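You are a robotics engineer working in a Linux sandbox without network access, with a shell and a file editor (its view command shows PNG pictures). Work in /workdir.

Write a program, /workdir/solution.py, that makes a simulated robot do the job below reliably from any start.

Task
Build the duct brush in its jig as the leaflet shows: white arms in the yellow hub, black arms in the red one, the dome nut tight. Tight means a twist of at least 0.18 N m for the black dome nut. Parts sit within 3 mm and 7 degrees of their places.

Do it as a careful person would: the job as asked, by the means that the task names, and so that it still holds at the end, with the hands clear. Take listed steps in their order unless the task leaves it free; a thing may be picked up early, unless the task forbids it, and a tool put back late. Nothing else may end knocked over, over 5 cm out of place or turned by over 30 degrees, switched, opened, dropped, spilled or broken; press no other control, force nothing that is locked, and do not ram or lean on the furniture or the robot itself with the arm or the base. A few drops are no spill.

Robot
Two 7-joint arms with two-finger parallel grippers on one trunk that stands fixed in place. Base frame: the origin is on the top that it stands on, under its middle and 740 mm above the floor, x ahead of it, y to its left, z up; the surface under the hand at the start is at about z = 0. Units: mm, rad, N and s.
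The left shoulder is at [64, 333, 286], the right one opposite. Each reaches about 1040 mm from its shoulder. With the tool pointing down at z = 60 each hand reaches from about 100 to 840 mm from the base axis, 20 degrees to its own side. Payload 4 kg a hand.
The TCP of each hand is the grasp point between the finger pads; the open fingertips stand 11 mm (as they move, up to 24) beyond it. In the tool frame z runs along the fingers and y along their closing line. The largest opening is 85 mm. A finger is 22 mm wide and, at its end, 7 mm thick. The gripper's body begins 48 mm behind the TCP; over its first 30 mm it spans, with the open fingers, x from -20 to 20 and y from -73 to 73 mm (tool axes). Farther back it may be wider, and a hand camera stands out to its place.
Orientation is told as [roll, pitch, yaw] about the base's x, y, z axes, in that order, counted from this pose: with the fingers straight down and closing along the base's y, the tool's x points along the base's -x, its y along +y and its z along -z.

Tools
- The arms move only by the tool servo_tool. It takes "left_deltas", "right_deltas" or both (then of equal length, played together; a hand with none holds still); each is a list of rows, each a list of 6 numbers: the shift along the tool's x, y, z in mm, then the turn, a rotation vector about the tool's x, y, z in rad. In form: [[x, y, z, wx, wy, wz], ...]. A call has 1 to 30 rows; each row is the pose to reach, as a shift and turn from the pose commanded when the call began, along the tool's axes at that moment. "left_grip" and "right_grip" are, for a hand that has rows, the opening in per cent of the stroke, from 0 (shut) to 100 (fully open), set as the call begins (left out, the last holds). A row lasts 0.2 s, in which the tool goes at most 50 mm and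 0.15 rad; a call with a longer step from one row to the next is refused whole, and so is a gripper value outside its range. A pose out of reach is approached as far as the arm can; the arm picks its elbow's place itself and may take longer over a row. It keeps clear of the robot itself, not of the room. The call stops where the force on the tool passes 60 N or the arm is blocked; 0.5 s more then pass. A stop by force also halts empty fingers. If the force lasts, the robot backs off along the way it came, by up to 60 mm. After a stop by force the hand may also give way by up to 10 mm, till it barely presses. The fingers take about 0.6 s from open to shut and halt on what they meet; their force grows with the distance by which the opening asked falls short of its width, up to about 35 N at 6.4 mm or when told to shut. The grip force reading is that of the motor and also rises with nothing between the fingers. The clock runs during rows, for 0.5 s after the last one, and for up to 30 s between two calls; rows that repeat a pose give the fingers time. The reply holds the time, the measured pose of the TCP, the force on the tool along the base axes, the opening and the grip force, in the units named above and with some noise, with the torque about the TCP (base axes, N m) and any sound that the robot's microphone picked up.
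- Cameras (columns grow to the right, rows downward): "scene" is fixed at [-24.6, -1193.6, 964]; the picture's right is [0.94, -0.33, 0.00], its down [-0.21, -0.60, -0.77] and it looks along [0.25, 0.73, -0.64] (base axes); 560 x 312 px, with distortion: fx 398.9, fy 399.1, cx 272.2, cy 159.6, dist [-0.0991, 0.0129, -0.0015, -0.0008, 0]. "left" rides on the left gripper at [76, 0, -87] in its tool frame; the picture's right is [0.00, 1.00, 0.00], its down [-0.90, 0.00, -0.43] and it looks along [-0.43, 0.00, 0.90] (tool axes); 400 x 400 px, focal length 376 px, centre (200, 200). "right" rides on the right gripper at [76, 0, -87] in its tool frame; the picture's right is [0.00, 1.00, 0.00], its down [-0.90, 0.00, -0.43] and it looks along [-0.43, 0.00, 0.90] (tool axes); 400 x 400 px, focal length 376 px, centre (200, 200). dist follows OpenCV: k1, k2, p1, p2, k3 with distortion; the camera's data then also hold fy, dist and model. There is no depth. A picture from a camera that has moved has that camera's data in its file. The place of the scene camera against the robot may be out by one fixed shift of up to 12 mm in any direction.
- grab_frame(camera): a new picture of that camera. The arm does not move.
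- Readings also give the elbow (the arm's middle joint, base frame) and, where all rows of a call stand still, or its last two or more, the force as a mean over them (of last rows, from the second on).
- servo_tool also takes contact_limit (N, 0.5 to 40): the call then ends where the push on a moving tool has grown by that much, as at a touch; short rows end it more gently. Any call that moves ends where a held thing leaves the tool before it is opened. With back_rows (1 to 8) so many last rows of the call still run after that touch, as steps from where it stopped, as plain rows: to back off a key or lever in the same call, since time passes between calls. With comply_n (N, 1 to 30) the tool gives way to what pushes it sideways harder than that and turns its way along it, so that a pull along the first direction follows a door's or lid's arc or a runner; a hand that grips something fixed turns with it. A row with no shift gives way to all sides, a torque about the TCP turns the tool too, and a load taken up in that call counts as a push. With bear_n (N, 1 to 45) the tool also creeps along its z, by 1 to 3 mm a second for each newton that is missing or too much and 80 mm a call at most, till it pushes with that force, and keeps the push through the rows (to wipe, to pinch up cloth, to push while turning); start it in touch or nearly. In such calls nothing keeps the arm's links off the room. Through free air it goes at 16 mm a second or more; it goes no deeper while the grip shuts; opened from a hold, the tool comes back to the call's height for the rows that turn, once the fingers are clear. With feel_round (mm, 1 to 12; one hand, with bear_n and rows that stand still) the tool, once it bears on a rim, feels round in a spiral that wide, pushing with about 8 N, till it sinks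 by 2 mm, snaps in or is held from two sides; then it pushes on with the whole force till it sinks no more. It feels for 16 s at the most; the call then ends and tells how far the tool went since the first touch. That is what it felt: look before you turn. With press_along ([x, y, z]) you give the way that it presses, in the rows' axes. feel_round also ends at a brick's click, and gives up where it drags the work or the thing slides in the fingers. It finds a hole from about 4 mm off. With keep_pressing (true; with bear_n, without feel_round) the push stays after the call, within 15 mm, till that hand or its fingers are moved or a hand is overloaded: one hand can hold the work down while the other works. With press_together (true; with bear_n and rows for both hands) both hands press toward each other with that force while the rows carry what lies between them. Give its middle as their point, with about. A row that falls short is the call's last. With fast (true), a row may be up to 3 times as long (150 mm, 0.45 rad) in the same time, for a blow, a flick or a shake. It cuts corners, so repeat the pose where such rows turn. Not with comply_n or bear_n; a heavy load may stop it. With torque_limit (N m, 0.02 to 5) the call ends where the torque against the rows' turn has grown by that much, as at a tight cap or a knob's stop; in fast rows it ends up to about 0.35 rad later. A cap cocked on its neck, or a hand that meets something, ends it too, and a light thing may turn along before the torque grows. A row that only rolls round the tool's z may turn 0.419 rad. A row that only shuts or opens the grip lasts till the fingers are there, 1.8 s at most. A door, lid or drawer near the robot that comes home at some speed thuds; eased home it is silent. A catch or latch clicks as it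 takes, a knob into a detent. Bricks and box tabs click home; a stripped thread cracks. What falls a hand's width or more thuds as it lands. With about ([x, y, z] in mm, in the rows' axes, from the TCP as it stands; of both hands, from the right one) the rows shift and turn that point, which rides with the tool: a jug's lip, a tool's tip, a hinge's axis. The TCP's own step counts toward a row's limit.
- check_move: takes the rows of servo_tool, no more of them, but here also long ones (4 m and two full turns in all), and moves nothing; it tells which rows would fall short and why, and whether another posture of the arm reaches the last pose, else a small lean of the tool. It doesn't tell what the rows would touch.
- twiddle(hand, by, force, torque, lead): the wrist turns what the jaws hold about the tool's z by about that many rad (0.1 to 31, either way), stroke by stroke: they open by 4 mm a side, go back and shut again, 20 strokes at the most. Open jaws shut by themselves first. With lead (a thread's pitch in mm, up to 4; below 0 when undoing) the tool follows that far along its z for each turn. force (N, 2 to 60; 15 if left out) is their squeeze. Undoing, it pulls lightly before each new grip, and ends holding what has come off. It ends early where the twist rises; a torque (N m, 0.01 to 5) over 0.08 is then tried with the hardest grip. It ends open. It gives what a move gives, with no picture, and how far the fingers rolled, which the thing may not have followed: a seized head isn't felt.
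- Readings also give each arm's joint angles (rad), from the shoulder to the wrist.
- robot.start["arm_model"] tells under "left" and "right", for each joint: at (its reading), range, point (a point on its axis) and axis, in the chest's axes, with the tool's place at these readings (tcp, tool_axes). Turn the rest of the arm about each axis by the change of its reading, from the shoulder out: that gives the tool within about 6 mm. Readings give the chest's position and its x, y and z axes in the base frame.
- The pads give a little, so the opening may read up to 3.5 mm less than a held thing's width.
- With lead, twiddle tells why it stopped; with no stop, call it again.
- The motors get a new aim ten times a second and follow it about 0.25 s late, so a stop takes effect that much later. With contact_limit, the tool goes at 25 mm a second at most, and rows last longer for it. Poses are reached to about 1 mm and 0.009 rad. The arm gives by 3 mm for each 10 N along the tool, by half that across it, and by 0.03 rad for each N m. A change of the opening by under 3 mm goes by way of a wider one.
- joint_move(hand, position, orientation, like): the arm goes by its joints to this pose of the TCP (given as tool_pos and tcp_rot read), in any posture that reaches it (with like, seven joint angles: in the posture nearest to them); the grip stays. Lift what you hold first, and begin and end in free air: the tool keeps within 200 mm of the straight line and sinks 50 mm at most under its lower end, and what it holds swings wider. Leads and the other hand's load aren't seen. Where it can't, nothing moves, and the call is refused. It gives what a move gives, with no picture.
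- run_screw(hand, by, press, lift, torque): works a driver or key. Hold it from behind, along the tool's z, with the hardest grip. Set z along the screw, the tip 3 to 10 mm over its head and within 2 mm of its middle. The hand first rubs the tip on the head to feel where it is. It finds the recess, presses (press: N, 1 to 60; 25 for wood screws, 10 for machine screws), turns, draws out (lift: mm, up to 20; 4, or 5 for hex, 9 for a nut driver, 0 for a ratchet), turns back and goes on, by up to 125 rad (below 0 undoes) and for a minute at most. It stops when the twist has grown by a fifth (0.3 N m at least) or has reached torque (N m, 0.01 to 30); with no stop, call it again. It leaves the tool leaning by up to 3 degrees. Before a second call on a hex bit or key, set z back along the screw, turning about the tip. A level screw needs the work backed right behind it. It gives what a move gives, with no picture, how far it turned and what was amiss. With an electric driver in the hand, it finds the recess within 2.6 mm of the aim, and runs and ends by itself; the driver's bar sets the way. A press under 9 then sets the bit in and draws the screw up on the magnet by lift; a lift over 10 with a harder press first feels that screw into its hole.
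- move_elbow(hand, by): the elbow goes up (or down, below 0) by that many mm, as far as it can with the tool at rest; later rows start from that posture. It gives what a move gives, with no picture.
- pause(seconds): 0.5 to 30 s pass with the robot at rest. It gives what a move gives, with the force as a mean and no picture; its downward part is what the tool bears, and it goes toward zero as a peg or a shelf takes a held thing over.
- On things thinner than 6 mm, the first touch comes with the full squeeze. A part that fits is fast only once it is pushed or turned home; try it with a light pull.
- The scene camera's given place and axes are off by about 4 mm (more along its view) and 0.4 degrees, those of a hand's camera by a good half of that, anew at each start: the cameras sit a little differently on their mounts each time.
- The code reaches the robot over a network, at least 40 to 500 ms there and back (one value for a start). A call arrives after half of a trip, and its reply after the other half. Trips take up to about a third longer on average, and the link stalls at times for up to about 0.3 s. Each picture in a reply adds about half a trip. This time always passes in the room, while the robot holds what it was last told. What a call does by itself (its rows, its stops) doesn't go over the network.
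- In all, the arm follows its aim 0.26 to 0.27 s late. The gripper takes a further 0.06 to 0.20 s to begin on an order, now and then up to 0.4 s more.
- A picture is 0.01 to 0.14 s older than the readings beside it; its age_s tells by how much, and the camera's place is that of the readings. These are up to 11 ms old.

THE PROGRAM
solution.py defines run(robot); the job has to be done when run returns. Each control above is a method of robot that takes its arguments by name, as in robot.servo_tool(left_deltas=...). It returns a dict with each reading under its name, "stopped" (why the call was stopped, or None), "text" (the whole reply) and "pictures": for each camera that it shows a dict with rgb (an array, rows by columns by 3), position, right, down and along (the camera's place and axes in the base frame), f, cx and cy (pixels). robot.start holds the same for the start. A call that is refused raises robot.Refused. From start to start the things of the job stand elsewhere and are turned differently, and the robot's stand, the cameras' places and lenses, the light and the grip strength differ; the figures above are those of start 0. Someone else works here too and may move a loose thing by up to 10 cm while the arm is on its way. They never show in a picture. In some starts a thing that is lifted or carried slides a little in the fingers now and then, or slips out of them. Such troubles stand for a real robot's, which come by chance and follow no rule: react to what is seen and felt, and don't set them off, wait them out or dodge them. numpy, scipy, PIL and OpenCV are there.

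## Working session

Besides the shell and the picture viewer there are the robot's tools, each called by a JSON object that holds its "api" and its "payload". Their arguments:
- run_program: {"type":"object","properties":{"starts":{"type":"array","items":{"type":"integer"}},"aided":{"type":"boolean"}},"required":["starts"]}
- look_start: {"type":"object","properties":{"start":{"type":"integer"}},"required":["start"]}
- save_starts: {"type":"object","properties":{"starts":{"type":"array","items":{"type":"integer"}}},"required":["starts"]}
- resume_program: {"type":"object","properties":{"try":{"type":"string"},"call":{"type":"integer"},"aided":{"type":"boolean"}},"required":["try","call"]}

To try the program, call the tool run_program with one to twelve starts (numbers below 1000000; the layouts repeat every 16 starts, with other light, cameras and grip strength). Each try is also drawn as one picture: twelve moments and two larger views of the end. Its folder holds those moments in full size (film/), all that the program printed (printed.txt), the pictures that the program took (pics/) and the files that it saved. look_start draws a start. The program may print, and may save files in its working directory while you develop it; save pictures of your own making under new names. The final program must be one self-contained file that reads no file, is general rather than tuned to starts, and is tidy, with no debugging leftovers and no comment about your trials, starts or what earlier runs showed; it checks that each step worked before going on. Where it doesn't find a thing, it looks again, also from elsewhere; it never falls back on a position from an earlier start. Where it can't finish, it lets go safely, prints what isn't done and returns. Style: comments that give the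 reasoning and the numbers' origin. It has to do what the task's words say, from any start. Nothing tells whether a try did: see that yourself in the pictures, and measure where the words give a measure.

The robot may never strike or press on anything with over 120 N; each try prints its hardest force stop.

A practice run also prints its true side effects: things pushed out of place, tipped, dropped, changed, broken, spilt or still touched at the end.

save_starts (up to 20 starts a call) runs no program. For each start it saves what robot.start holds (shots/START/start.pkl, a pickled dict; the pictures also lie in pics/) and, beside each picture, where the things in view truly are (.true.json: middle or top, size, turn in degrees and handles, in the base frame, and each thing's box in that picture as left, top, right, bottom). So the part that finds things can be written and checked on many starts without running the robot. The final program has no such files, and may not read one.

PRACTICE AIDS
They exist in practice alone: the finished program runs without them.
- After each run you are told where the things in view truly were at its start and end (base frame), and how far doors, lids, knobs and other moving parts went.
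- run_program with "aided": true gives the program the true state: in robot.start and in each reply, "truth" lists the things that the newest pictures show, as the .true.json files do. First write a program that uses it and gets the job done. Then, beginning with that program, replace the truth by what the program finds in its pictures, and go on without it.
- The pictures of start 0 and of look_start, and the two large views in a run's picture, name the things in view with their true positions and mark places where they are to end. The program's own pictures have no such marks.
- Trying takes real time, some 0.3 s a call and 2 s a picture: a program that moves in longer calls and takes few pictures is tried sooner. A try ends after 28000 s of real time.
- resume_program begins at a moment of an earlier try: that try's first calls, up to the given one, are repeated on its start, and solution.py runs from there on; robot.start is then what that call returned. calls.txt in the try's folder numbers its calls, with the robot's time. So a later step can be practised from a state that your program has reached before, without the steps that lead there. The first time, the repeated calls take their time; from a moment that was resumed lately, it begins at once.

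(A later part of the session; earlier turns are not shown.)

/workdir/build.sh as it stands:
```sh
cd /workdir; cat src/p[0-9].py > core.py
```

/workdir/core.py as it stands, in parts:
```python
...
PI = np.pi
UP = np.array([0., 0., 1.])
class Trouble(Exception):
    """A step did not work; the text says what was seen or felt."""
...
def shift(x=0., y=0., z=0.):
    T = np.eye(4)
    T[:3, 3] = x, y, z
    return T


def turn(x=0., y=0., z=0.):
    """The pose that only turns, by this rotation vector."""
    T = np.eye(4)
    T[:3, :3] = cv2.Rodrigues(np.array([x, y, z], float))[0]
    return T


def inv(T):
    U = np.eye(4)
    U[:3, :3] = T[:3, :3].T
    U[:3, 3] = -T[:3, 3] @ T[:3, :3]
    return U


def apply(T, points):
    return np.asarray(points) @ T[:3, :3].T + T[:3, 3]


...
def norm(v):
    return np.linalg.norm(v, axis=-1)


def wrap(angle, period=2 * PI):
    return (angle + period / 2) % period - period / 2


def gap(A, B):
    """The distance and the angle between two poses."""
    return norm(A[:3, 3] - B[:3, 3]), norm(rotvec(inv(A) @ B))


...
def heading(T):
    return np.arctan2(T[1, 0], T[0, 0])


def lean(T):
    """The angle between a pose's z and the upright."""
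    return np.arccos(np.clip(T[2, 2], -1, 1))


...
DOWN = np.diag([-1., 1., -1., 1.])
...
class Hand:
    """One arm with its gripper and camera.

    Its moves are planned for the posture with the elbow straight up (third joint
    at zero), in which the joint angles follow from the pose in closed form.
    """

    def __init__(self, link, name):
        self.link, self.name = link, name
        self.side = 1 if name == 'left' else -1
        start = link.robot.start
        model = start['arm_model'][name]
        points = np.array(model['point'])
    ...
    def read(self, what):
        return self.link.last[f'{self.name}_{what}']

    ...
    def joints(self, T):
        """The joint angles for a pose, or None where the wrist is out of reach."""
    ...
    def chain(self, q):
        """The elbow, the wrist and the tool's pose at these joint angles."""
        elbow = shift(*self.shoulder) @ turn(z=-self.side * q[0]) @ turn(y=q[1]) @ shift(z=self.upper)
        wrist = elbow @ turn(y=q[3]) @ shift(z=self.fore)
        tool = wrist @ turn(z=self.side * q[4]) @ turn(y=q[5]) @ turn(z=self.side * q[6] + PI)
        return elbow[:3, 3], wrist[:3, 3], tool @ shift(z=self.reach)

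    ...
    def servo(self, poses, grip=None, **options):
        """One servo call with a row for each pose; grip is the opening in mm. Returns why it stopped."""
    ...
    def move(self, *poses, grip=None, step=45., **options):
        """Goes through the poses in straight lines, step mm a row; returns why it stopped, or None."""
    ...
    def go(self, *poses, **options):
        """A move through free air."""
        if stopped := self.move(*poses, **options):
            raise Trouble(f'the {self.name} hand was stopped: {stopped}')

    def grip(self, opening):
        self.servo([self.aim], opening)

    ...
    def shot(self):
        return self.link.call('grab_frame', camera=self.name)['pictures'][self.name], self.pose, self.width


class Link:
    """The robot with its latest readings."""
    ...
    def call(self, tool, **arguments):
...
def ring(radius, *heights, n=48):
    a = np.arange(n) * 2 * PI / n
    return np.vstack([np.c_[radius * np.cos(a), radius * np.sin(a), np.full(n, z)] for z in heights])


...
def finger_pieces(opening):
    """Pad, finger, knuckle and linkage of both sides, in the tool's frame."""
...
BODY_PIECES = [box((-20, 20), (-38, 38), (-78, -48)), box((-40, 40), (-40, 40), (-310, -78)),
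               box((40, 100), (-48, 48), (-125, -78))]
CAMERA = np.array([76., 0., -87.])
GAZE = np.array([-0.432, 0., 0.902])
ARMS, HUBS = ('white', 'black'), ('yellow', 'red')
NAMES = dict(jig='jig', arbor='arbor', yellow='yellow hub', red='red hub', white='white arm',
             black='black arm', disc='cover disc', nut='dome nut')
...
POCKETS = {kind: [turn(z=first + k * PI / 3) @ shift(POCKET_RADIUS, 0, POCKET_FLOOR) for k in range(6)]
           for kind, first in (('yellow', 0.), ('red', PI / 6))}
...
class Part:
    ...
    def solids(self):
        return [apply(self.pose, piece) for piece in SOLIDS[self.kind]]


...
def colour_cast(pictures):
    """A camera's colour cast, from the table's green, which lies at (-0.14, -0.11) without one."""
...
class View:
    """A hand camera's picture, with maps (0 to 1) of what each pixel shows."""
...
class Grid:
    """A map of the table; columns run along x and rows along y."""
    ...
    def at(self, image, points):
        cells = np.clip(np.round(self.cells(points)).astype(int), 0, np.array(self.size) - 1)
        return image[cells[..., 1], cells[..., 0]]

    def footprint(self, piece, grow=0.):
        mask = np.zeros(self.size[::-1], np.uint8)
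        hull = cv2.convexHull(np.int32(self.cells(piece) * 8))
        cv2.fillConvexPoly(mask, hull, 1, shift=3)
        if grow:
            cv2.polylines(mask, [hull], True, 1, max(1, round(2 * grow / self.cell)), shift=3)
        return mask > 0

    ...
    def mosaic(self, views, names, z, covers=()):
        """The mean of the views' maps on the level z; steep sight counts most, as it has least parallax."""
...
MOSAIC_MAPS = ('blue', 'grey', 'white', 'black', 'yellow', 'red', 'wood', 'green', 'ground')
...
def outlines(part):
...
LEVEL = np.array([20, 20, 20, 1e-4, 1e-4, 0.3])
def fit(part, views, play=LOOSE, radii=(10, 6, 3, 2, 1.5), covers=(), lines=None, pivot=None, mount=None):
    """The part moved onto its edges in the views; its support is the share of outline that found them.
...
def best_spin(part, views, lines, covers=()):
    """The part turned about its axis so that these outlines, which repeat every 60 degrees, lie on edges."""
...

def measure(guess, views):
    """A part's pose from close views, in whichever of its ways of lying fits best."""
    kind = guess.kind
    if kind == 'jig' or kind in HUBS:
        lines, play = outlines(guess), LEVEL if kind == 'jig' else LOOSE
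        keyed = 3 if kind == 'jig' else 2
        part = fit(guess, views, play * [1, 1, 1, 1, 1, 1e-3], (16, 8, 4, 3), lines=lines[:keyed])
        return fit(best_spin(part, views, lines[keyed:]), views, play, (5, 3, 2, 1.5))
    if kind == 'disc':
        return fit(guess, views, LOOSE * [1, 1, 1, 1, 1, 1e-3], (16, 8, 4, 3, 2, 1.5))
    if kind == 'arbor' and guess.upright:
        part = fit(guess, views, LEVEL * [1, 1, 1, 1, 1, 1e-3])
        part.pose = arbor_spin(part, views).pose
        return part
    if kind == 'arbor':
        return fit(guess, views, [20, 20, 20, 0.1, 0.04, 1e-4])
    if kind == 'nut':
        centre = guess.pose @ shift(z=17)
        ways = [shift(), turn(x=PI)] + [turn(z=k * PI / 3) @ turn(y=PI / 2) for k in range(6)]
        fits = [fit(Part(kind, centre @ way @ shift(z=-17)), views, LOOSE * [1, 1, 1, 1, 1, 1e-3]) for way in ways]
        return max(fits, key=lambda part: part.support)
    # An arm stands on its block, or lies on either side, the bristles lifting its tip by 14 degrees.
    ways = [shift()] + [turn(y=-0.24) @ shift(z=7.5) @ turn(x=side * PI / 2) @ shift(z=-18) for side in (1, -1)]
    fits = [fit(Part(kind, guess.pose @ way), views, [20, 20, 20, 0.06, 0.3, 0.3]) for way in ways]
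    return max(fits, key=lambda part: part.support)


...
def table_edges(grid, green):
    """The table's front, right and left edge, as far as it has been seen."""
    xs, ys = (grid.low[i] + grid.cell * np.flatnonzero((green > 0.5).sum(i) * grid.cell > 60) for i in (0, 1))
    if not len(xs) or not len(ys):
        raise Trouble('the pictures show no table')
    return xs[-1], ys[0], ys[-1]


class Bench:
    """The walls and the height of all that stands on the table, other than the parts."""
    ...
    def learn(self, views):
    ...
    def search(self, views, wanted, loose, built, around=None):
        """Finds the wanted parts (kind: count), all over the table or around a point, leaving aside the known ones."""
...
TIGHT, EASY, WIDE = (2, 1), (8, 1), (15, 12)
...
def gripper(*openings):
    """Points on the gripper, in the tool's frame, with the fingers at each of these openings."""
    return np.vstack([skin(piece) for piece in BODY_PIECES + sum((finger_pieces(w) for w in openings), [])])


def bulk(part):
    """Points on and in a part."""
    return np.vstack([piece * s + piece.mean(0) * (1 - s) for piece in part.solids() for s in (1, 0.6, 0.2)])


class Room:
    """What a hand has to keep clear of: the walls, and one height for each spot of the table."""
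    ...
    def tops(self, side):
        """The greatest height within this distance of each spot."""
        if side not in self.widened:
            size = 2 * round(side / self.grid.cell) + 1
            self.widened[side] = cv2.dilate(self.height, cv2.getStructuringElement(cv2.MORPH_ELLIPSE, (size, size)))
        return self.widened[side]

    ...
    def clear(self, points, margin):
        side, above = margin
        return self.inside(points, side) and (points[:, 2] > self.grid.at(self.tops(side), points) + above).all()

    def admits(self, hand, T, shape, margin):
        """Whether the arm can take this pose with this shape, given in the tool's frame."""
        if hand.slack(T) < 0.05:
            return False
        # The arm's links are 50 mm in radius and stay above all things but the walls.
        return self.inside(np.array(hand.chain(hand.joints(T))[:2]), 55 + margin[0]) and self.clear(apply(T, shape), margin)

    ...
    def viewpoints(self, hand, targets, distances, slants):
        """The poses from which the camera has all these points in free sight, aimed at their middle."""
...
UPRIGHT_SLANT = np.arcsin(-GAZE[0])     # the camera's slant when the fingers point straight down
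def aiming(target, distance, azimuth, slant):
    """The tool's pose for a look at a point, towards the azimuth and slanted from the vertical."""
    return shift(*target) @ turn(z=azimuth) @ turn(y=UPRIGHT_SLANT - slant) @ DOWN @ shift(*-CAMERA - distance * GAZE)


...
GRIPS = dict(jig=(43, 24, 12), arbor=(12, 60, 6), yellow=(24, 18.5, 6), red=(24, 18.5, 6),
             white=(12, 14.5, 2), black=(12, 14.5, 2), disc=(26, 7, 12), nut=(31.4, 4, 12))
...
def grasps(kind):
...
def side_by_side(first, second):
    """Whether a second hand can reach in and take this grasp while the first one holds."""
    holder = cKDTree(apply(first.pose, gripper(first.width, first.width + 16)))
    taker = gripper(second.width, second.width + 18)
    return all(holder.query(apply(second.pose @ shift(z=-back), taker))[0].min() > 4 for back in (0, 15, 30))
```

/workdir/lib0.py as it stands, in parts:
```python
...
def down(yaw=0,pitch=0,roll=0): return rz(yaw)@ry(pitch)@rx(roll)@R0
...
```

```bash
cd /workdir; grep -n -i -B1 -A3 'twid\|twist' runs/009_start8/printed.txt runs/010_start8/printed.txt | cut -c1-420 | head -24; grep -n 'twiddle' runs/0*/solution.py | cut -c1-300
cat > src/p5.py <<'E'


# ---------------------------------------------------------------- moving about

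# Joint angles that keep an idle arm high above the table and out of the other one's way.
PARKED = np.array([0.1, -0.2, 0, 1.35, 0, 0.9, 0])
OPEN = 85.


class Workplace:
    """The two hands, what is known of the table, and moves that keep clear of it all."""

    def __init__(self, robot):
        self.link = Link(robot)
        self.hands = [Hand(self.link, name) for name in ('left', 'right')]
        self.bench = Bench([hand.shoulder for hand in self.hands])
        self.loose, self.built = [], []

    def other(self, hand):
        return self.hands[hand is self.hands[0]]

    def room(self, hand, without=(), extra=()):
        # The robot keeps a hand about 85 mm from the other arm's upright axis.
        pieces = [ring(85, 800) + [*self.other(hand).shoulder[:2], 0], *extra]
        return Room(self.bench, pieces + [piece for part in self.loose + self.built if part not in without
                                          for piece in part.solids()])

    def steer(self, hand, goal, opening=None):
        other = self.other(hand)
        extra = [] if other.parked else BODY_PIECES + finger_pieces(other.width)
        if other.part:
            extra = extra + Part(other.part.kind, other.hold).solids()
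        shape = gripper(round(hand.width), round(opening or hand.width))
        if hand.part:
            shape = np.vstack([shape, bulk(Part(hand.part.kind, hand.hold))])
        route = self.room(hand, extra=[apply(other.pose, piece) for piece in extra]).route(hand, goal, shape)
        hand.parked = False
        if opening and opening > hand.width + 3 and gap(hand.aim, route[0])[0] > 1:
            hand.go(route[0])       # the fingers open only once they are clear
        hand.go(*route, grip=opening if opening and abs(opening - hand.width) > 3 else None)

    def park(self, hand):
        if not hand.parked:
            pose = hand.chain(PARKED)[2]
            self.steer(hand, pose)
            self.straighten(hand)
            hand.parked = True

    def travel(self, hand, goal, opening=None):
        if not self.other(hand).part:
            self.park(self.other(hand))
        self.steer(hand, goal, opening)

    @staticmethod
    def straighten(hand):
        """The elbow wanders sideways as the tool turns, in the end into the wall; this sets it back."""
        if abs(hand.read('joint angles')[2]) > 0.2:
            hand.swing(hand.aim)

    def get_ready(self):
        """Takes both arms from their first postures to the parked one."""
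        for hand in self.hands:
            hand.go(shift(z=max(0, 390 - hand.aim[2, 3])) @ hand.aim, grip=OPEN)
        for hand in self.hands[::-1]:
            hand.swing(hand.chain(PARKED)[2])
            hand.parked = True


# ---------------------------------------------------------------- looking

# The leaflet's steps.
ORDER = ['arbor', 'yellow', *['white'] * 6, 'red', *['black'] * 6, 'disc', 'nut']
FOUND = 0.42        # the least support of a part that is really there


def upright_pivot(part):
    """The pose in a part's frame that lies in its middle, with the base's axes."""
    return inv(part.pose) @ shift(*part.middle)


class Watcher(Workplace):
    """Finds the parts and follows the work with the hand cameras."""

    def snap(self, hand):
        return View(*hand.shot(), hand.cast, hand.mount)

    def overview(self):
        """Pictures of the whole table from 480 mm, as (hand, shot): rows of two, outward as far as the table goes."""
        shots = []
        for hand in sorted(self.hands, key=lambda hand: hand.parked):
            rows, mine = [110., 330.], []
            while rows:
                y = rows.pop(0)
                for x, slant in ((230, 0.2), (520, 0.))[::1 if len(mine) % 4 else -1]:
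                    self.travel(hand, aiming((x, hand.side * y, 0), 480 / np.cos(slant), PI, slant), OPEN)
                    mine.append(hand.shot())
                if not rows:
                    if hand.mount is None:
                        hand.cast = colour_cast([shot[0] for shot in mine])
                    maps, _ = self.bench.grid.mosaic([View(*shot, hand.cast, hand.mount) for shot in mine], ['green'], 0.)
                    edge = table_edges(self.bench.grid, maps['green'])[2 if hand.side > 0 else 1] * hand.side
                    if edge > y + 200:
                        rows.append(min(y + 220, edge - 130))
                        if hand.side > 0:
                            self.bench.walls[2] = max(self.bench.walls[2], edge)
            shots += [(hand, shot) for shot in mine]
        return shots

    def first_survey(self):
        shots = self.overview()
        views = [View(*shot, hand.cast, None) for hand, shot in shots]
        self.bench.learn(views)
        self.list_parts(views)
        if not self.built:
            raise Trouble('the jig is not to be seen')
        for hand in sorted(self.hands, key=lambda hand: hand.parked):
            self.calibrate(hand)
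        for view, (hand, _) in zip(views, shots):
            view.place(hand.mount)
        self.bench.learn(views)
        self.list_parts(views)

    def survey(self):
        self.list_parts([View(*shot, hand.cast, hand.mount) for hand, shot in self.overview()])

    def list_parts(self, views):
        left = (['jig'] + ORDER)[len(self.built):]
        found = self.bench.search(views, {kind: left.count(kind) for kind in NAMES}, [], self.built)
        self.built += [part for part in found if part.kind == 'jig']
        self.loose = [part for part in found if part.kind != 'jig']

    def calibrate(self, hand):
        """Finds how the camera sits on its mount: only the right way do views from all round agree on the jig."""
        room, jig = self.room(hand), self.built[0]
        near = room.viewpoints(hand, [jig.middle], (200,), (UPRIGHT_SLANT,))
        far = room.viewpoints(hand, [jig.middle], (340,), (0.2,))
        near, far = (sorted(poses, key=lambda T: hand.joints(T)[6]) for poses in (near, far))
        if len(near) < 4 or not far:
            raise Trouble(f'the {hand.name} camera cannot get round the jig')
        hand.mount, views = None, []
        for T in far[:1] + [near[round(i)] for i in np.linspace(0, len(near) - 1, 5)] + far[-1:]:
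            self.travel(hand, T, OPEN)
            views.append(self.snap(hand))
        seen = self.bench.search(views, {'jig': 1}, [], [], jig.middle)
        mount = [shift()]
        for radii in ((26, 16, 8, 4), (4, 3, 2, 1.5)):
            seen = [fit(part, views, LEVEL * [1, 1, 1, 1, 1, 1e-3], radii, lines=outlines(part)[:3], mount=mount)
                    for part in seen]
        if not seen or seen[0].support < FOUND:
            raise Trouble(f"the {hand.name} camera's views of the jig do not agree")
        hand.mount = mount[0]
        jig.pose = measure(seen[0], views).pose
        self.straighten(hand)

    def look(self, hand, targets, near, distance=190, slants=(0.1, UPRIGHT_SLANT, 0.7)):
        """Two views of these points from 0.55 rad or more apart, ending as close as may be to the pose near."""
        room, q = self.room(hand), hand.joints(near)
        for distances, slants in (((distance,), slants), ((distance, distance + 70), (-0.2, 0.1, 0.3, 0.6, 0.85))):
            poses = sorted(room.viewpoints(hand, targets, distances, slants), key=lambda T: norm(hand.joints(T) - q))
            for last, first in product(poses, poses):
                if (first[:3, :3] @ GAZE) @ (last[:3, :3] @ GAZE) < np.cos(0.55):
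                    views = []
                    for T in (first, last):
                        self.travel(hand, T, OPEN)
                        views.append(self.snap(hand))
                    return views
        raise Trouble(f'the {hand.name} camera cannot get a look')

    def overlook(self, hand, point):
        """One view from high above, which shows 200 mm all round the point."""
        poses = self.room(hand).viewpoints(hand, [point + 100 * UP], (320,), (0., 0.25, 0.5))
        if not poses:
            return []
        self.travel(hand, min(poses[:12], key=lambda T: norm(hand.joints(T) - hand.joints(hand.aim))), OPEN)
        return [self.snap(hand)]

    def locate(self, part, looker):
        """Measures a loose part from close by, following it if it was moved; looker gives the hand and its next pose."""
        for _ in range(4):
            hand, near = looker(part)
            targets = apply(part.pose, [[0, 0, 20], [80, 0, 20]]) if part.kind in ARMS else [part.middle]
            # The arbor's flats and the nut's dome show best from the side.
            views = self.look(hand, targets, near, **dict(slants=(0.7,)) if part.kind in ('arbor', 'nut') else {})
            wanted = ({part.kind: 1}, [other for other in self.loose if other is not part], self.built, part.middle)
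            seen = self.bench.search(views, *wanted) or self.bench.search(views + self.overlook(hand, part.middle), *wanted)
            if not seen:
                break
            centred = norm(seen[0].middle[:2] - part.middle[:2]) < 30
            measured = measure(seen[0], views) if centred else seen[0]
            part.pose = (measured if measured.support > FOUND else seen[0]).pose
            if measured.support > FOUND:
                return
        self.loose.remove(part)
        raise Trouble(f'the {NAMES[part.kind]} is not where it was')

    @property
    def top(self):
        """The topmost plate of the work."""
        return [part for part in self.built if part.kind in ('jig', 'disc', *HUBS)][-1]

    def covers(self, part):
        """What can hide a built part from above: the arbor, and all that was built in after it."""
        later = self.built[self.built.index(part) + 1:]
        return [piece for other in self.built if other is not part and (other in later or other.kind == 'arbor')
                for piece in other.solids()]

    def follow(self, views, covers=()):
        """Moves the work to where the views show its top plate; the jig is loose, and gives way to a push."""
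        top = self.top
        seen = fit(top, views, [10, 10, 1e-3, 1e-4, 1e-4, 0.05 if top.kind in HUBS else 1e-4], (12, 6, 3, 2, 1.5),
                   self.covers(top) + list(covers))
        if seen.support < FOUND:
            return False
        change = seen.pose @ inv(top.pose)
        for part in self.built:
            part.pose = change @ part.pose
        return True

    def look_at_work(self, hand):
        return self.look(hand, [apply(self.top.pose, [0, 0, 30])], hand.aim, 220, (0.15, UPRIGHT_SLANT))

    def find_work(self, hand):
        """Finds the work anew, in case it was moved."""
        top = self.top
        for _ in range(3):
            views = self.overlook(hand, top.middle)
            grid = Grid(top.middle[:2] - 200, top.middle[:2] + 200, 1.5)
            maps, _ = grid.mosaic(views, MOSAIC_MAPS, top.pose[2, 3] + 12)
            for seen in find(grid, maps, {top.kind: 1}, 1 - norm(grid.xy - top.middle[:2]) / 600):
                self.carry_work(shift(*seen.pose[:2, 3] - top.pose[:2, 3]) @ top.pose)
            views = self.look_at_work(hand)
            seen = measure(top, views, self.covers(top))
            if seen.support > FOUND:
                spin = wrap(heading(seen.pose) - heading(top.pose), PI / 3)
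                if top.kind == 'jig' and len(self.built) > 1:       # the arbor hides the socket, and shows the turn
                    spin = wrap(heading(measure(self.built[1], views).pose) - heading(self.built[1].pose), PI / 3)
                return self.carry_work(shift(*seen.pose[:2, 3] - top.pose[:2, 3]) @ top.pose @ turn(z=spin))
        raise Trouble('the work is not where it was')

    def carry_work(self, pose):
        """Notes that the work has moved as a whole, its top plate to this pose."""
        change = pose @ inv(self.top.pose)
        for part in self.built:
            part.pose = change @ part.pose

    @staticmethod
    def check_hold(hand, view):
        """Measures how the part sits in the fingers; the pads leave it free to slide and to pivot between them."""
        part = Part(hand.part.kind, view.tool @ hand.hold)
        pads = inv(hand.hold) @ shift(z=15)
        seen = fit(part, [view], [4, 0.5, 2, 0.01, 0.1, 0.04 if part.kind in HUBS else 0.01], (14, 8, 4, 2, 1.5), pivot=pads)
        if seen.support < FOUND:
            raise Trouble(f'the {NAMES[part.kind]} does not sit in the fingers as it should')
        hand.hold = inv(view.tool) @ seen.pose
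E
cat > src/p6.py <<'E'


# ---------------------------------------------------------------- handling parts

BRUSH_RADIUS, BRUSH_TOP = 124., 110.


def run_up(kind):
    """How far back along the fingers a grasp begins: enough to have them above the part."""
    return 70. if kind == 'arbor' else 45.


class Handler(Watcher):
    """Picks parts up, passes them from hand to hand, and puts them down."""

    def picks(self, part, extra=(), plain=False):
        """The ways to pick a part up, best first, as (hand, grasp, opening)."""
        options = []
        for hand in self.hands:
            room = self.room(hand, [part], extra)
            for grasp in grasps(part.kind):
                T = part.pose @ grasp.pose
                if plain and not grasp.plain or T[2, 2] > -0.6 or hand.slack(T) < 0.1:
                    continue
                steps = [T @ shift(z=-s * run_up(part.kind)) for s in (0, 0.3, 0.6, 1)]
                for cost, spare, margin in ((0, 18, EASY), (0.7, 18, TIGHT), (1.5, 9, TIGHT)):
                    shape = gripper(grasp.width, grasp.width + spare)
                    if all(room.admits(hand, step, shape, margin) for step in steps):
                        cost += (grasp.cost + 1 + T[2, 2] + 2 * max(0, 0.6 - hand.slack(T)) + 0.2 * hand.parked
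                                 + 0.04 * abs(hand.joints(T)[6]) + abs(T[1, 3] - hand.shoulder[1]) / 1000
                                 + 1.5 * part.tried.count((hand, grasp)))
                        options.append((cost, hand, grasp, grasp.width + spare))
                        break
        return [option[1:] for option in sorted(options, key=lambda option: option[0])]

    def looker(self, part):
        """The hand that is likely to pick a part up, and its pose for that."""
        for hand, grasp, _ in self.picks(part):
            return hand, part.pose @ grasp.pose
        hand = min(self.hands, key=lambda hand: abs(norm(hand.shoulder[:2] - part.middle[:2]) - 400))
        return hand, hand.chain(PARKED)[2]

    @staticmethod
    def close_on(hand, T, part, grasp):
        """Goes gently to the grasp's pose and shuts the fingers."""
        back = hand.aim
        hand.move(T, step=5, contact_limit=5)
        trouble = f'the fingers met something {gap(hand.pose, T)[0]:.0f} mm short of the {NAMES[part.kind]}'
        if gap(hand.pose, T)[0] < 3.5:
            opening = hand.width
            hand.grip(0)
            # The pads give by up to 3.5 mm; a hexagon caught on its corners is up to 3.7 mm wider.
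            if abs(hand.width - grasp.width) < 4.5:
                miss = inv(hand.pose) @ T
                hand.part, hand.grasp, hand.hold = part, grasp, shift(miss[0, 3], 0, miss[2, 3]) @ inv(grasp.pose)
                return
            trouble = f'the fingers shut to {hand.width:.0f} mm on the {NAMES[part.kind]}'
            hand.grip(opening)
        hand.move(back, step=15)
        raise Trouble(trouble)

    def reach_for(self, part, hand, grasp, opening):
        """Takes hold of a part where it lies, after a last look from just above it."""
        self.travel(hand, part.pose @ grasp.pose @ shift(z=-run_up(part.kind)), opening)
        seen = fit(part, [self.snap(hand)], [4, 4, 0.2, 1e-3, 1e-3, 0.02], (8, 4, 2, 1.5), pivot=upright_pivot(part))
        if seen.support < FOUND or norm(seen.middle - part.middle) > 5:
            raise Trouble(f'the {NAMES[part.kind]} no longer lies under the hand')
        part.pose = seen.pose
        part.tried.append((hand, grasp))
        self.close_on(hand, part.pose @ grasp.pose, part, grasp)

    def pick(self, part, hand, grasp, opening):
        self.reach_for(part, hand, grasp, opening)
        self.loose.remove(part)
        hand.go(shift(z=25) @ hand.aim, step=7)
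        self.still_held(hand)

    @staticmethod
    def holds(hand):
        return hand.part is not None and hand.width > hand.grasp.width - 5

    def still_held(self, hand):
        if not self.holds(hand):
            raise Trouble(f'the {NAMES[hand.part.kind]} has slipped out of the fingers')

    @staticmethod
    def let_go(hand, spare=16, back=30):
        """Opens the fingers, backs off, and returns the part at the pose in which it was left."""
        part, hand.part = hand.part, None
        part.pose = hand.pose @ hand.hold
        hand.grip(hand.grasp.width + spare)
        hand.move(hand.aim @ shift(z=-back), step=10)
        return part

    def meeting(self, giver, first, second, part):
        """The lowest pose in free air at which the giver can offer the part to the other hand, or None."""
        taker = self.other(giver)
        rooms = [self.room(hand, [part]) for hand in (giver, taker)]
        shapes = [np.vstack([gripper(grasp.width + 18), bulk(Part(part.kind, inv(grasp.pose)))]) for grasp in (first, second)]
        # Each hand points across from its own side, so that the two arms stay apart.
        turns = []
        for tilt, swing, k in product((0.8, 1.2, PI / 2), (0, -0.4, 0.4), range(12)):
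            A = turn(z=swing) @ turn(x=-giver.side * tilt) @ turn(z=k * PI / 6) @ DOWN
            B = A @ inv(first.pose) @ second.pose
            if B[1, 2] * giver.side > 0.5 and B[2, 2] < 0.05:
                turns.append((A, B))
        for z in (110, 170, 230, 290):
            options = []
            for x, y, poses in product((320, 400), (-200, -100, 0, 100, 200), turns):
                poses = [shift(x, y, z) @ T for T in poses]
                slack = min(hand.slack(T) for hand, T in zip((giver, taker), poses))
                if slack > 0.15 and all(room.admits(hand, T @ shift(z=-back), shape, WIDE) for back in (0, 70)
                                        for room, hand, T, shape in zip(rooms, (giver, taker), poses, shapes)):
                    options.append((slack, poses[0]))
            if options:
                return max(options, key=lambda option: option[0])[1]
        return None

    def hand_over(self, giver, pose, second):
        taker, part = self.other(giver), giver.part
        self.travel(giver, pose)
        T = giver.pose @ giver.hold @ second.pose
        self.travel(taker, T @ shift(z=-70), second.width + 18)
        self.still_held(giver)
        self.close_on(taker, T, part, second)
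        self.let_go(giver, back=70)
        self.still_held(taker)
        self.park(giver)

    def take(self, part, suits):
        """Gets a part into a hand with a grasp that suits, if need be by way of the other hand. Returns that hand."""
        picks = self.picks(part)
        for hand, grasp, opening in picks:
            if suits(hand, grasp):
                self.pick(part, hand, grasp, opening)
                return hand
        for (hand, first, opening), second in product(picks, grasps(part.kind)):
            if (second.plain and first.pose[:3, 2] @ second.pose[:3, 2] < 0.4 and side_by_side(first, second)
                    and suits(self.other(hand), second) and (pose := self.meeting(hand, first, second, part)) is not None):
                self.pick(part, hand, first, opening)
                self.hand_over(hand, pose, second)
                return self.other(hand)
        return None

    def brush(self):
        """The room that the finished brush will take."""
        return apply(self.built[0].pose, ring(BRUSH_RADIUS, BRUSH_TOP))

    def free_spot(self, hand, part, hold, near):
        """The tool's pose for standing a part upright on a flat, open spot close to the pose near, or None."""
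        if hold[2, 2] > -0.6:       # the hand would have to come from the side
            return None
        room, grid = self.room(hand, [part], [self.brush()]), self.bench.grid
        centred = shift(*-Part(part.kind, shift()).middle[:2])
        points = bulk(Part(part.kind, centred))
        ground = ndimage.binary_erosion(self.bench.open, iterations=12)
        spots = grid.xy[::10, ::10][(ground & (room.tops(34) < 10))[::10, ::10]]
        ways = [(norm(xy - near[:2, 3]) + 30 * abs(wrap(k * PI / 6 - heading(near))), xy, k)
                for xy, k in product(spots, range(12))]
        for _, xy, k in sorted(ways, key=lambda way: way[0]):
            pose = shift(*xy, grid.at(room.height, xy)) @ turn(z=k * PI / 6)
            under, T = apply(pose, points), pose @ centred @ inv(hold)
            if (grid.at(ground, under).all() and grid.at(room.tops(30), under).max() < pose[2, 3] + 10
                    and (grid.at(room.height, under) == pose[2, 3]).all() and (grid.at(room.tops(6), under) == pose[2, 3]).all()
                    and hand.slack(T) > 0.3 and room.admits(hand, T, gripper(round(GRIPS[part.kind][0]), 45), (8, -3))
                    and min(norm(xy - h.shoulder[:2]) for h in self.hands) > 210 and norm(xy) > 200):
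                return T
        return None

    def put_down(self, hand):
        """Stands the held part on a free spot."""
        part = hand.part
        T = self.free_spot(hand, part, hand.hold, hand.pose @ hand.hold)
        if T is None:
            raise Trouble(f'there is no free spot for the {NAMES[part.kind]}')
        self.travel(hand, shift(z=25) @ T)
        self.still_held(hand)
        hand.move(shift(z=-10) @ T, step=4, contact_limit=4)
        self.loose.append(self.let_go(hand, back=run_up(part.kind)))
        part.tried.clear()

    def set_aside(self, part):
        hand = self.take(part, lambda hand, grasp: self.free_spot(hand, part, inv(grasp.pose), part.pose) is not None)
        if hand is None:
            raise Trouble(f'no hand can get at the {NAMES[part.kind]}')
        self.put_down(hand)
E
cat > src/p7.py <<'E'


# ---------------------------------------------------------------- building

# For each part on the axis: what it rests on, and how far its foot lies above that one's foot.
RESTS = dict(arbor=('jig', 20), yellow=('arbor', 27), red=('yellow', 28), disc=('red', 28), nut=('disc', 17))
HUB_OF = dict(white='yellow', black='red')
# How far above its place each part first meets the work: the socket's rim, the arbor's tip or the pocket's rim.
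ENTRY = dict(arbor=22, yellow=88, red=60, disc=32, nut=15, white=12, black=12)
THREAD = 7.2        # the nut meets the thread this far above its place
PITCH = 1.25        # M8
TORQUE = 0.3        # N m; well over the 0.18 asked for, as the reading is only good to about 0.03
HOVER = 150.        # a part's foot at this height clears the arbor's tip by 15 mm


class Builder(Handler):
    def find(self, kind):
        return next(part for part in self.built if part.kind == kind)

    def places(self, kind):
        """Where the next part of a kind may go, as (the part it rests on, its pose in that one's frame)."""
        if kind not in ARMS:
            below, rise = RESTS[kind]
            return [(self.find(below), shift(z=rise) @ turn(z=k * PI / 3)) for k in range(6)]
        hub = self.find(HUB_OF[kind])
        empty = [pocket for pocket in POCKETS[hub.kind]
                 if all(gap(hub.pose @ pocket, arm.pose)[0] > 15 for arm in self.built if arm.kind == kind)]
        # The pockets that point at loose parts are filled last, when most of those are gone.
        return [(hub, max(empty, key=lambda pocket: min(norm(apply(hub.pose @ pocket, [80, 0, 0])[:2] - part.middle[:2])
                                                        for part in self.loose)))]

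    def best_place(self, hand, hold, places):
        """Of these places the one that the hand reaches with most to spare, holding a part like this; or None."""
        room, shape, options = self.room(hand, self.built), gripper(12, 40), []
        for place in places:
            T = place[0].pose @ place[1] @ inv(hold)
            poses = T, shift(z=110) @ T
            if all(room.admits(hand, pose, shape, EASY) for pose in poses):
                slack = min(hand.slack(pose) for pose in poses)
                options.append((min(slack, 0.7) - 0.03 * abs(hand.joints(T)[6]), slack, place))
        return max((option for option in options if option[1] > 0.15), key=lambda option: option[0], default=[None])[-1]

    def make_room(self, arm, place):
        """Sets aside the loose parts that would be hard to get at once an arm is in this place."""
        new = Part(arm.kind, place[0].pose @ place[1])
        for part in [part for part in self.loose if part is not arm]:
            distance = cKDTree(bulk(new)[:, :2]).query(bulk(part)[:, :2])[0].min()
            if distance < 22 or distance < 80 and self.picks(part, plain=True) and not self.picks(part, new.solids(), True):
                self.locate(part, self.looker)
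                self.set_aside(part)

    def free_the_jig(self):
        """Slides the jig, by as little as will do, to where the brush's bristles clear the basket."""
        jig, grid, bare = self.built[0], self.bench.grid, Room(self.bench, [])
        tall = ndimage.distance_transform_edt(bare.height < 40) * grid.cell
        bumps = ndimage.distance_transform_edt(bare.height < 1) * grid.cell
        if grid.at(tall, jig.middle) > BRUSH_RADIUS + 4:
            return
        spots = grid.xy[(tall > BRUSH_RADIUS + 8) & (bumps > min(70, grid.at(bumps, jig.middle) - 2))]
        way = shift(*spots[norm(spots - jig.middle[:2]).argmin()] - jig.middle[:2])
        swept = grid.footprint(np.vstack([jig.solids()[0], apply(way, jig.solids()[0])]), 10)
        for part in [part for part in self.loose if grid.at(swept, bulk(part)).any()]:
            self.locate(part, self.looker)
            self.set_aside(part)
        for hand, grasp, opening in self.picks(jig, plain=True)[:1]:
            # Its boss is a cone, which slips out of the fingers when lifted; so it is slid, with about 5 N.
            self.reach_for(jig, hand, grasp, opening)
            hand.move(way @ hand.aim, step=4, contact_limit=20)
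            self.let_go(hand)
            jig.pose = shift(*jig.pose[:2, 3], self.level) @ turn(z=heading(jig.pose))
            self.find_work(hand)
        if grid.at(tall, jig.middle) < BRUSH_RADIUS + 4:
            raise Trouble('the jig stands too near the basket')

    def fetch(self, part, places):
        """Gets a part into a hand that can build it in, by way of a better spot if it lies awkwardly."""
        for _ in range(3):
            self.locate(part, self.looker)
            hand = self.take(part, lambda hand, grasp: grasp.plain and self.best_place(hand, inv(grasp.pose), places))
            if hand:
                return hand
            self.set_aside(part)
        raise Trouble(f'no hand can take the {NAMES[part.kind]} to its place')

    def line_up(self, hand, place):
        """Brings the held part over its place, measuring part and work in one picture. Returns the tool's final pose."""
        below, there = place
        raised = below.pose @ there
        raised = shift(z=(80 if hand.part.kind == 'arbor' else HOVER) - raised[2, 3]) @ raised @ inv(hand.hold)
        # The work shows above the held part when its axis lies 16 degrees above the picture's middle.
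        eye, ray = apply(raised, CAMERA), (raised @ turn(y=np.radians(16)))[:3, :3] @ GAZE
        miss = self.top.middle - (eye + ray * (self.top.middle[2] - eye[2]) / ray[2])
        self.travel(hand, shift(*miss) @ raised)
        self.still_held(hand)
        view = self.snap(hand)
        self.check_hold(hand, view)
        if not self.follow([view], Part(hand.part.kind, view.tool @ hand.hold).solids()):
            self.work_in_doubt = True
            raise Trouble('the work is not where it was')
        T = below.pose @ there @ inv(hand.hold)
        over, entry = shift(z=hand.aim[2, 3] - T[2, 3]) @ T, shift(z=ENTRY[hand.part.kind] + 5) @ T
        hand.go(over, over, entry, step=20)
        return T

    @staticmethod
    def press(hand, rows, **options):
        """Plays the rows while pressing straight down with 8 N."""
        hand.servo(rows, bear_n=8, press_along=(-hand.aim[2, :3]).tolist(), **options)

    def twist(self, hand):
        """Turns a hexagon to and fro, ever wider, under a light push, until it sinks into its mate."""
        level, angle = hand.pose[2, 3], 0.
        for end in np.radians([7, -7, 18, -18, 32, -32]):
            while abs(end - angle) > 1e-3:
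                step = np.clip(end - angle, -0.13, 0.13)
                axis = shift(*(hand.pose @ hand.hold)[:3, 3])
                self.press(hand, [axis @ turn(z=step * s) @ inv(axis) @ hand.aim for s in (0.25, 0.5, 0.75, 1)])
                angle += step
                if hand.pose[2, 3] < level - 3:
                    return

    def seat(self, hand, T):
        """Lowers the held part until it rests at the pose T, feeling its way where it sticks."""
        kind = hand.part.kind
        for attempt in range(6):
            touched = hand.move(shift(z=T[2, 3] - 5 - hand.aim[2, 3]) @ hand.aim, step=4, contact_limit=6)
            self.still_held(hand)
            short = hand.pose[2, 3] - T[2, 3]
            if not touched:
                raise Trouble(f'the {NAMES[kind]} met nothing at its place')
            if short < (3 if kind == 'nut' else 2):
                return
            # A hub past the arbor's tip can only stick on the hexagon's corners.
            if kind in HUBS and short < ENTRY[kind] - 10 or kind == 'arbor' and short > 15 and attempt % 2:
                self.twist(hand)
            else:
                self.press(hand, [hand.aim] * 3, feel_round=4 + attempt)
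            hand.move(shift(z=1.5) @ hand.aim)
        raise Trouble(f'the {NAMES[kind]} sticks {short:.0f} mm above its place')

    def tighten(self, hand, T):
        """Runs the nut down and tightens it; T is the tool's pose once it is down."""
        for _ in range(6):
            stopped = self.link.call('twiddle', hand=hand.name, by=25, lead=PITCH, force=15, torque=TORQUE)['stopped']
            hand.aim = hand.pose
            if stopped and 'torque asked for' in stopped:
                if hand.pose[2, 3] > T[2, 3] + 3:
                    raise Trouble(f'the nut is stiff {hand.pose[2, 3] - T[2, 3]:.0f} mm above the disc')
                return
        raise Trouble('the nut does not get tight')

    def inspect(self, hand, part, goal):
        """Checks in two pictures that a part just released sits at its goal, and counts it as built."""
        part.pose = shift(*goal[:3, 3]) @ turn(z=heading(goal if part.kind in ARMS else part.pose))
        self.built.append(part)
        views = self.look_at_work(hand)
        if part is not self.top:
            self.follow(views)
        seen = fit(part, views, [3, 3, 6, 0.05, 0.1, 0.1], (8, 4, 2, 1.5), self.covers(part) if part is self.top else [])
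        off = seen.pose[:3, 3] - part.pose[:3, 3]
        if seen.support < FOUND or abs(off[2]) > 2.2 or lean(seen.pose) > 0.1 or part is not self.top and norm(off) > 3:
            self.built.remove(part)
            self.loose.append(part)
            part.pose = seen.pose
            raise Trouble(f'the {NAMES[part.kind]} does not sit in its place')
        if part is self.top:
            self.follow(views)
        self.straighten(hand)

    def add(self, kind):
        """One step of the leaflet."""
        if len(self.loose) < self.listed or not any(part.kind == kind for part in self.loose):
            self.survey()
            self.listed = len(self.loose)
        # Those nearest to the work go first, before the brush grows over them.
        part = min((part for part in self.loose if part.kind == kind), default=None,
                   key=lambda part: norm(part.middle[:2] - self.top.middle[:2]))
        if part is None:
            raise Trouble(f'no {NAMES[kind]} is to be seen')
        places = self.places(kind)
        if kind in ARMS:
            self.make_room(part, places[0])
        hand = self.fetch(part, places)
        place = self.best_place(hand, hand.hold, places) or places[0]
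        T = self.line_up(hand, place)
        self.seat(hand, shift(z=THREAD * (kind == 'nut')) @ T)
        if kind == 'nut':
            self.tighten(hand, T)
        self.let_go(hand, spare=9)
        self.inspect(hand, part, place[0].pose @ place[1])
        self.listed -= 1

    def recover(self):
        """Gets both hands empty and the work found again."""
        for hand in self.hands:
            if self.holds(hand):
                self.put_down(hand)
            elif hand.part:
                # It will have come to rest somewhere below the hand.
                part, hand.part = hand.part, None
                part.pose = shift(*hand.pose[:2, 3])
                self.loose.append(part)
        if self.work_in_doubt:
            self.find_work(min(self.hands, key=lambda hand: hand.parked))
            self.work_in_doubt = False

    def persist(self, step, *arguments):
        """Tries a step up to six times."""
        for attempt in range(6):
            try:
                if attempt:
                    self.recover()
                return step(*arguments)
            except Trouble as trouble:
                print(f'Trying again: {trouble}.')
        raise Trouble('six tries did not get past this')

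    def build(self):
        self.work_in_doubt = False
        self.get_ready()
        self.persist(self.first_survey)
        self.listed, self.level = len(self.loose), self.built[0].pose[2, 3]
        self.persist(self.free_the_jig)
        for kind in ORDER:
            self.persist(self.add, kind)
        for hand in self.hands:
            self.park(hand)


def run(robot):
    builder = Builder(robot)
    try:
        builder.build()
        print('The brush is built and its nut is tight.')
    except Trouble as trouble:
        print(f'Not done ({trouble}): ' + ', '.join(NAMES[kind] for kind in ORDER[max(0, len(builder.built) - 1):]))
E
python - <<'E'
def sub(f,a,b,n=1):
    s=open(f).read();assert s.count(a)>=1,(f,a);open(f,'w').write(s.replace(a,b) if n==0 else s.replace(a,b,n))
f='/workdir/src/p3.py'
sub(f,'def measure(guess, views):','def measure(guess, views, covers=()):')
sub(f,'''(16, 8, 4, 3), lines=lines[:keyed])
        return fit(best_spin(part, views, lines[keyed:]), views, play, (5, 3, 2, 1.5))''','''(16, 8, 4, 3), covers, lines[:keyed])
        return fit(best_spin(part, views, lines[keyed:], covers), views, play, (5, 3, 2, 1.5), covers)''')
sub(f,'(16, 8, 4, 3, 2, 1.5))','(16, 8, 4, 3, 2, 1.5), covers)')
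sub(f,'''        return max(fits, key=lambda part: part.support)
    # An arm''','''        nut = max(fits, key=lambda part: part.support)
        return levelled(nut, views, 0.16) if nut.upright else nut
    # An arm''')
sub(f,'''    fits = [fit(Part(kind, guess.pose @ way), views, [20, 20, 20, 0.06, 0.3, 0.3]) for way in ways]
    return max(fits, key=lambda part: part.support)
''','''    fits = [fit(Part(kind, guess.pose @ way), views, [20, 20, 20, 0.06, 0.3, 0.3]) for way in ways]
    return levelled(max(fits, key=lambda part: part.support), views, 0.075)
''')
sub(f,'''def measure(guess''','''def levelled(part, views, doubt):
    """A part whose lean is within the doubt of its measure is taken to stand flat."""
    if lean(part.pose) > doubt:
        return part
    middle = Part(part.kind, shift()).middle
    flat = shift(*part.middle) @ turn(z=heading(part.pose)) @ shift(*-middle)
    return fit(Part(part.kind, flat), views, LEVEL * [1, 1, 1, 1, 1, 1e-3 if part.kind == 'nut' else 1], (4, 2, 1.5))


def measure(guess''')
f='/workdir/src/p5.py'
sub(f,'''        change = seen.pose @ inv(top.pose)
        for part in self.built:
            part.pose = change @ part.pose
        return True''','''        self.carry_work(seen.pose)
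        return True''')
E
sh build.sh; python -c "import core"; wc core.py
```

```text
runs/011_start8/solution.py:37:        a=L.call('twiddle',hand='right',by=25,lead=1.25,torque=.3,force=15);say('tw %.1f'%(r.pose[2,3]-T[2,3]),r);print([x for x in a['text'].split('\n') if not x.startswith(('left_','right_','chest'))]);truth(r,'nut jig arbor')
 1641 10306 81685 core.py
```

```bash
cd /workdir; ls -la src; wc src/*.py; grep -n -i 'tw\|twist' runs/011_start8/printed.txt | cut -c1-330 | head; python -c "import core"; grep -c 'def levelled' core.py; tail -5 runs/011_start8/calls.txt | cut -c1-250
```

```text
total 104
drwxr-xr-x  3 agent agent  4096 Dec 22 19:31 .
drwxr-xr-x 10 agent agent  4096 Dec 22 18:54 ..
drwxr-xr-x  2 agent agent  4096 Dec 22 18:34 __pycache__
-rw-r--r--  1 agent agent  8140 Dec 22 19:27 p1.py
-rw-r--r--  1 agent agent 14807 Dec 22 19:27 p2.py
-rw-r--r--  1 agent agent 16981 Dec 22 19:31 p3.py
-rw-r--r--  1 agent agent  7609 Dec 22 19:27 p4.py
-rw-r--r--  1 agent agent 12475 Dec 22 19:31 p5.py
-rw-r--r--  1 agent agent  9549 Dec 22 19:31 p6.py
-rw-r--r--  1 agent agent 12124 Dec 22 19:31 p7.py
  220  1076  8140 src/p1.py
  289  1918 14807 src/p2.py
  311  2278 16981 src/p3.py
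  147  1047  7609 src/p4.py
  252  1450 12475 src/p5.py
  186  1100  9549 src/p6.py
  236  1437 12124 src/p7.py
 1641 10306 81685 total
24:[281] feel 3.8 [ 390.5 -120.8  120.8] yaw 21.8 F [ 0.5 -0.4  0.3] M [ 0.    0.01 -0.02] w 12.0 stopped in row 3 (right hand): it sank and bears again, or is held from two sides; the commanded pose is now the measured one
45:[391] tw 3.9 [ 424.3 -108.9  150.9] yaw 177.9 F [-0.3  0.1 -0.4] M [0.   0.   0.03] w 47.3 
49:[452] tw 1.5 [ 424.  -109.3  148.5] yaw 177.7 F [-0.7 -0.9 -0.1] M [0.   0.01 0.  ] w 47.3 
53:[508] tw 0.7 [ 423.7 -109.3  147.7] yaw -122.5 F [ 1.5 -0.9  0. ] M [ 0.03  0.01 -0.04] w 46.8 the twist at the wrist rose to the torque asked for
54:['time: 508.1', 'fingers rolled: 8.866', 'strokes: 5', 'stopped: the twist at the wrist rose to the torque asked for']
1
155 508.1 s twiddle
156 508.4 s grab_frame
157 510.0 s servo_tool
158 511.8 s servo_tool
159 512.1 s grab_frame
```

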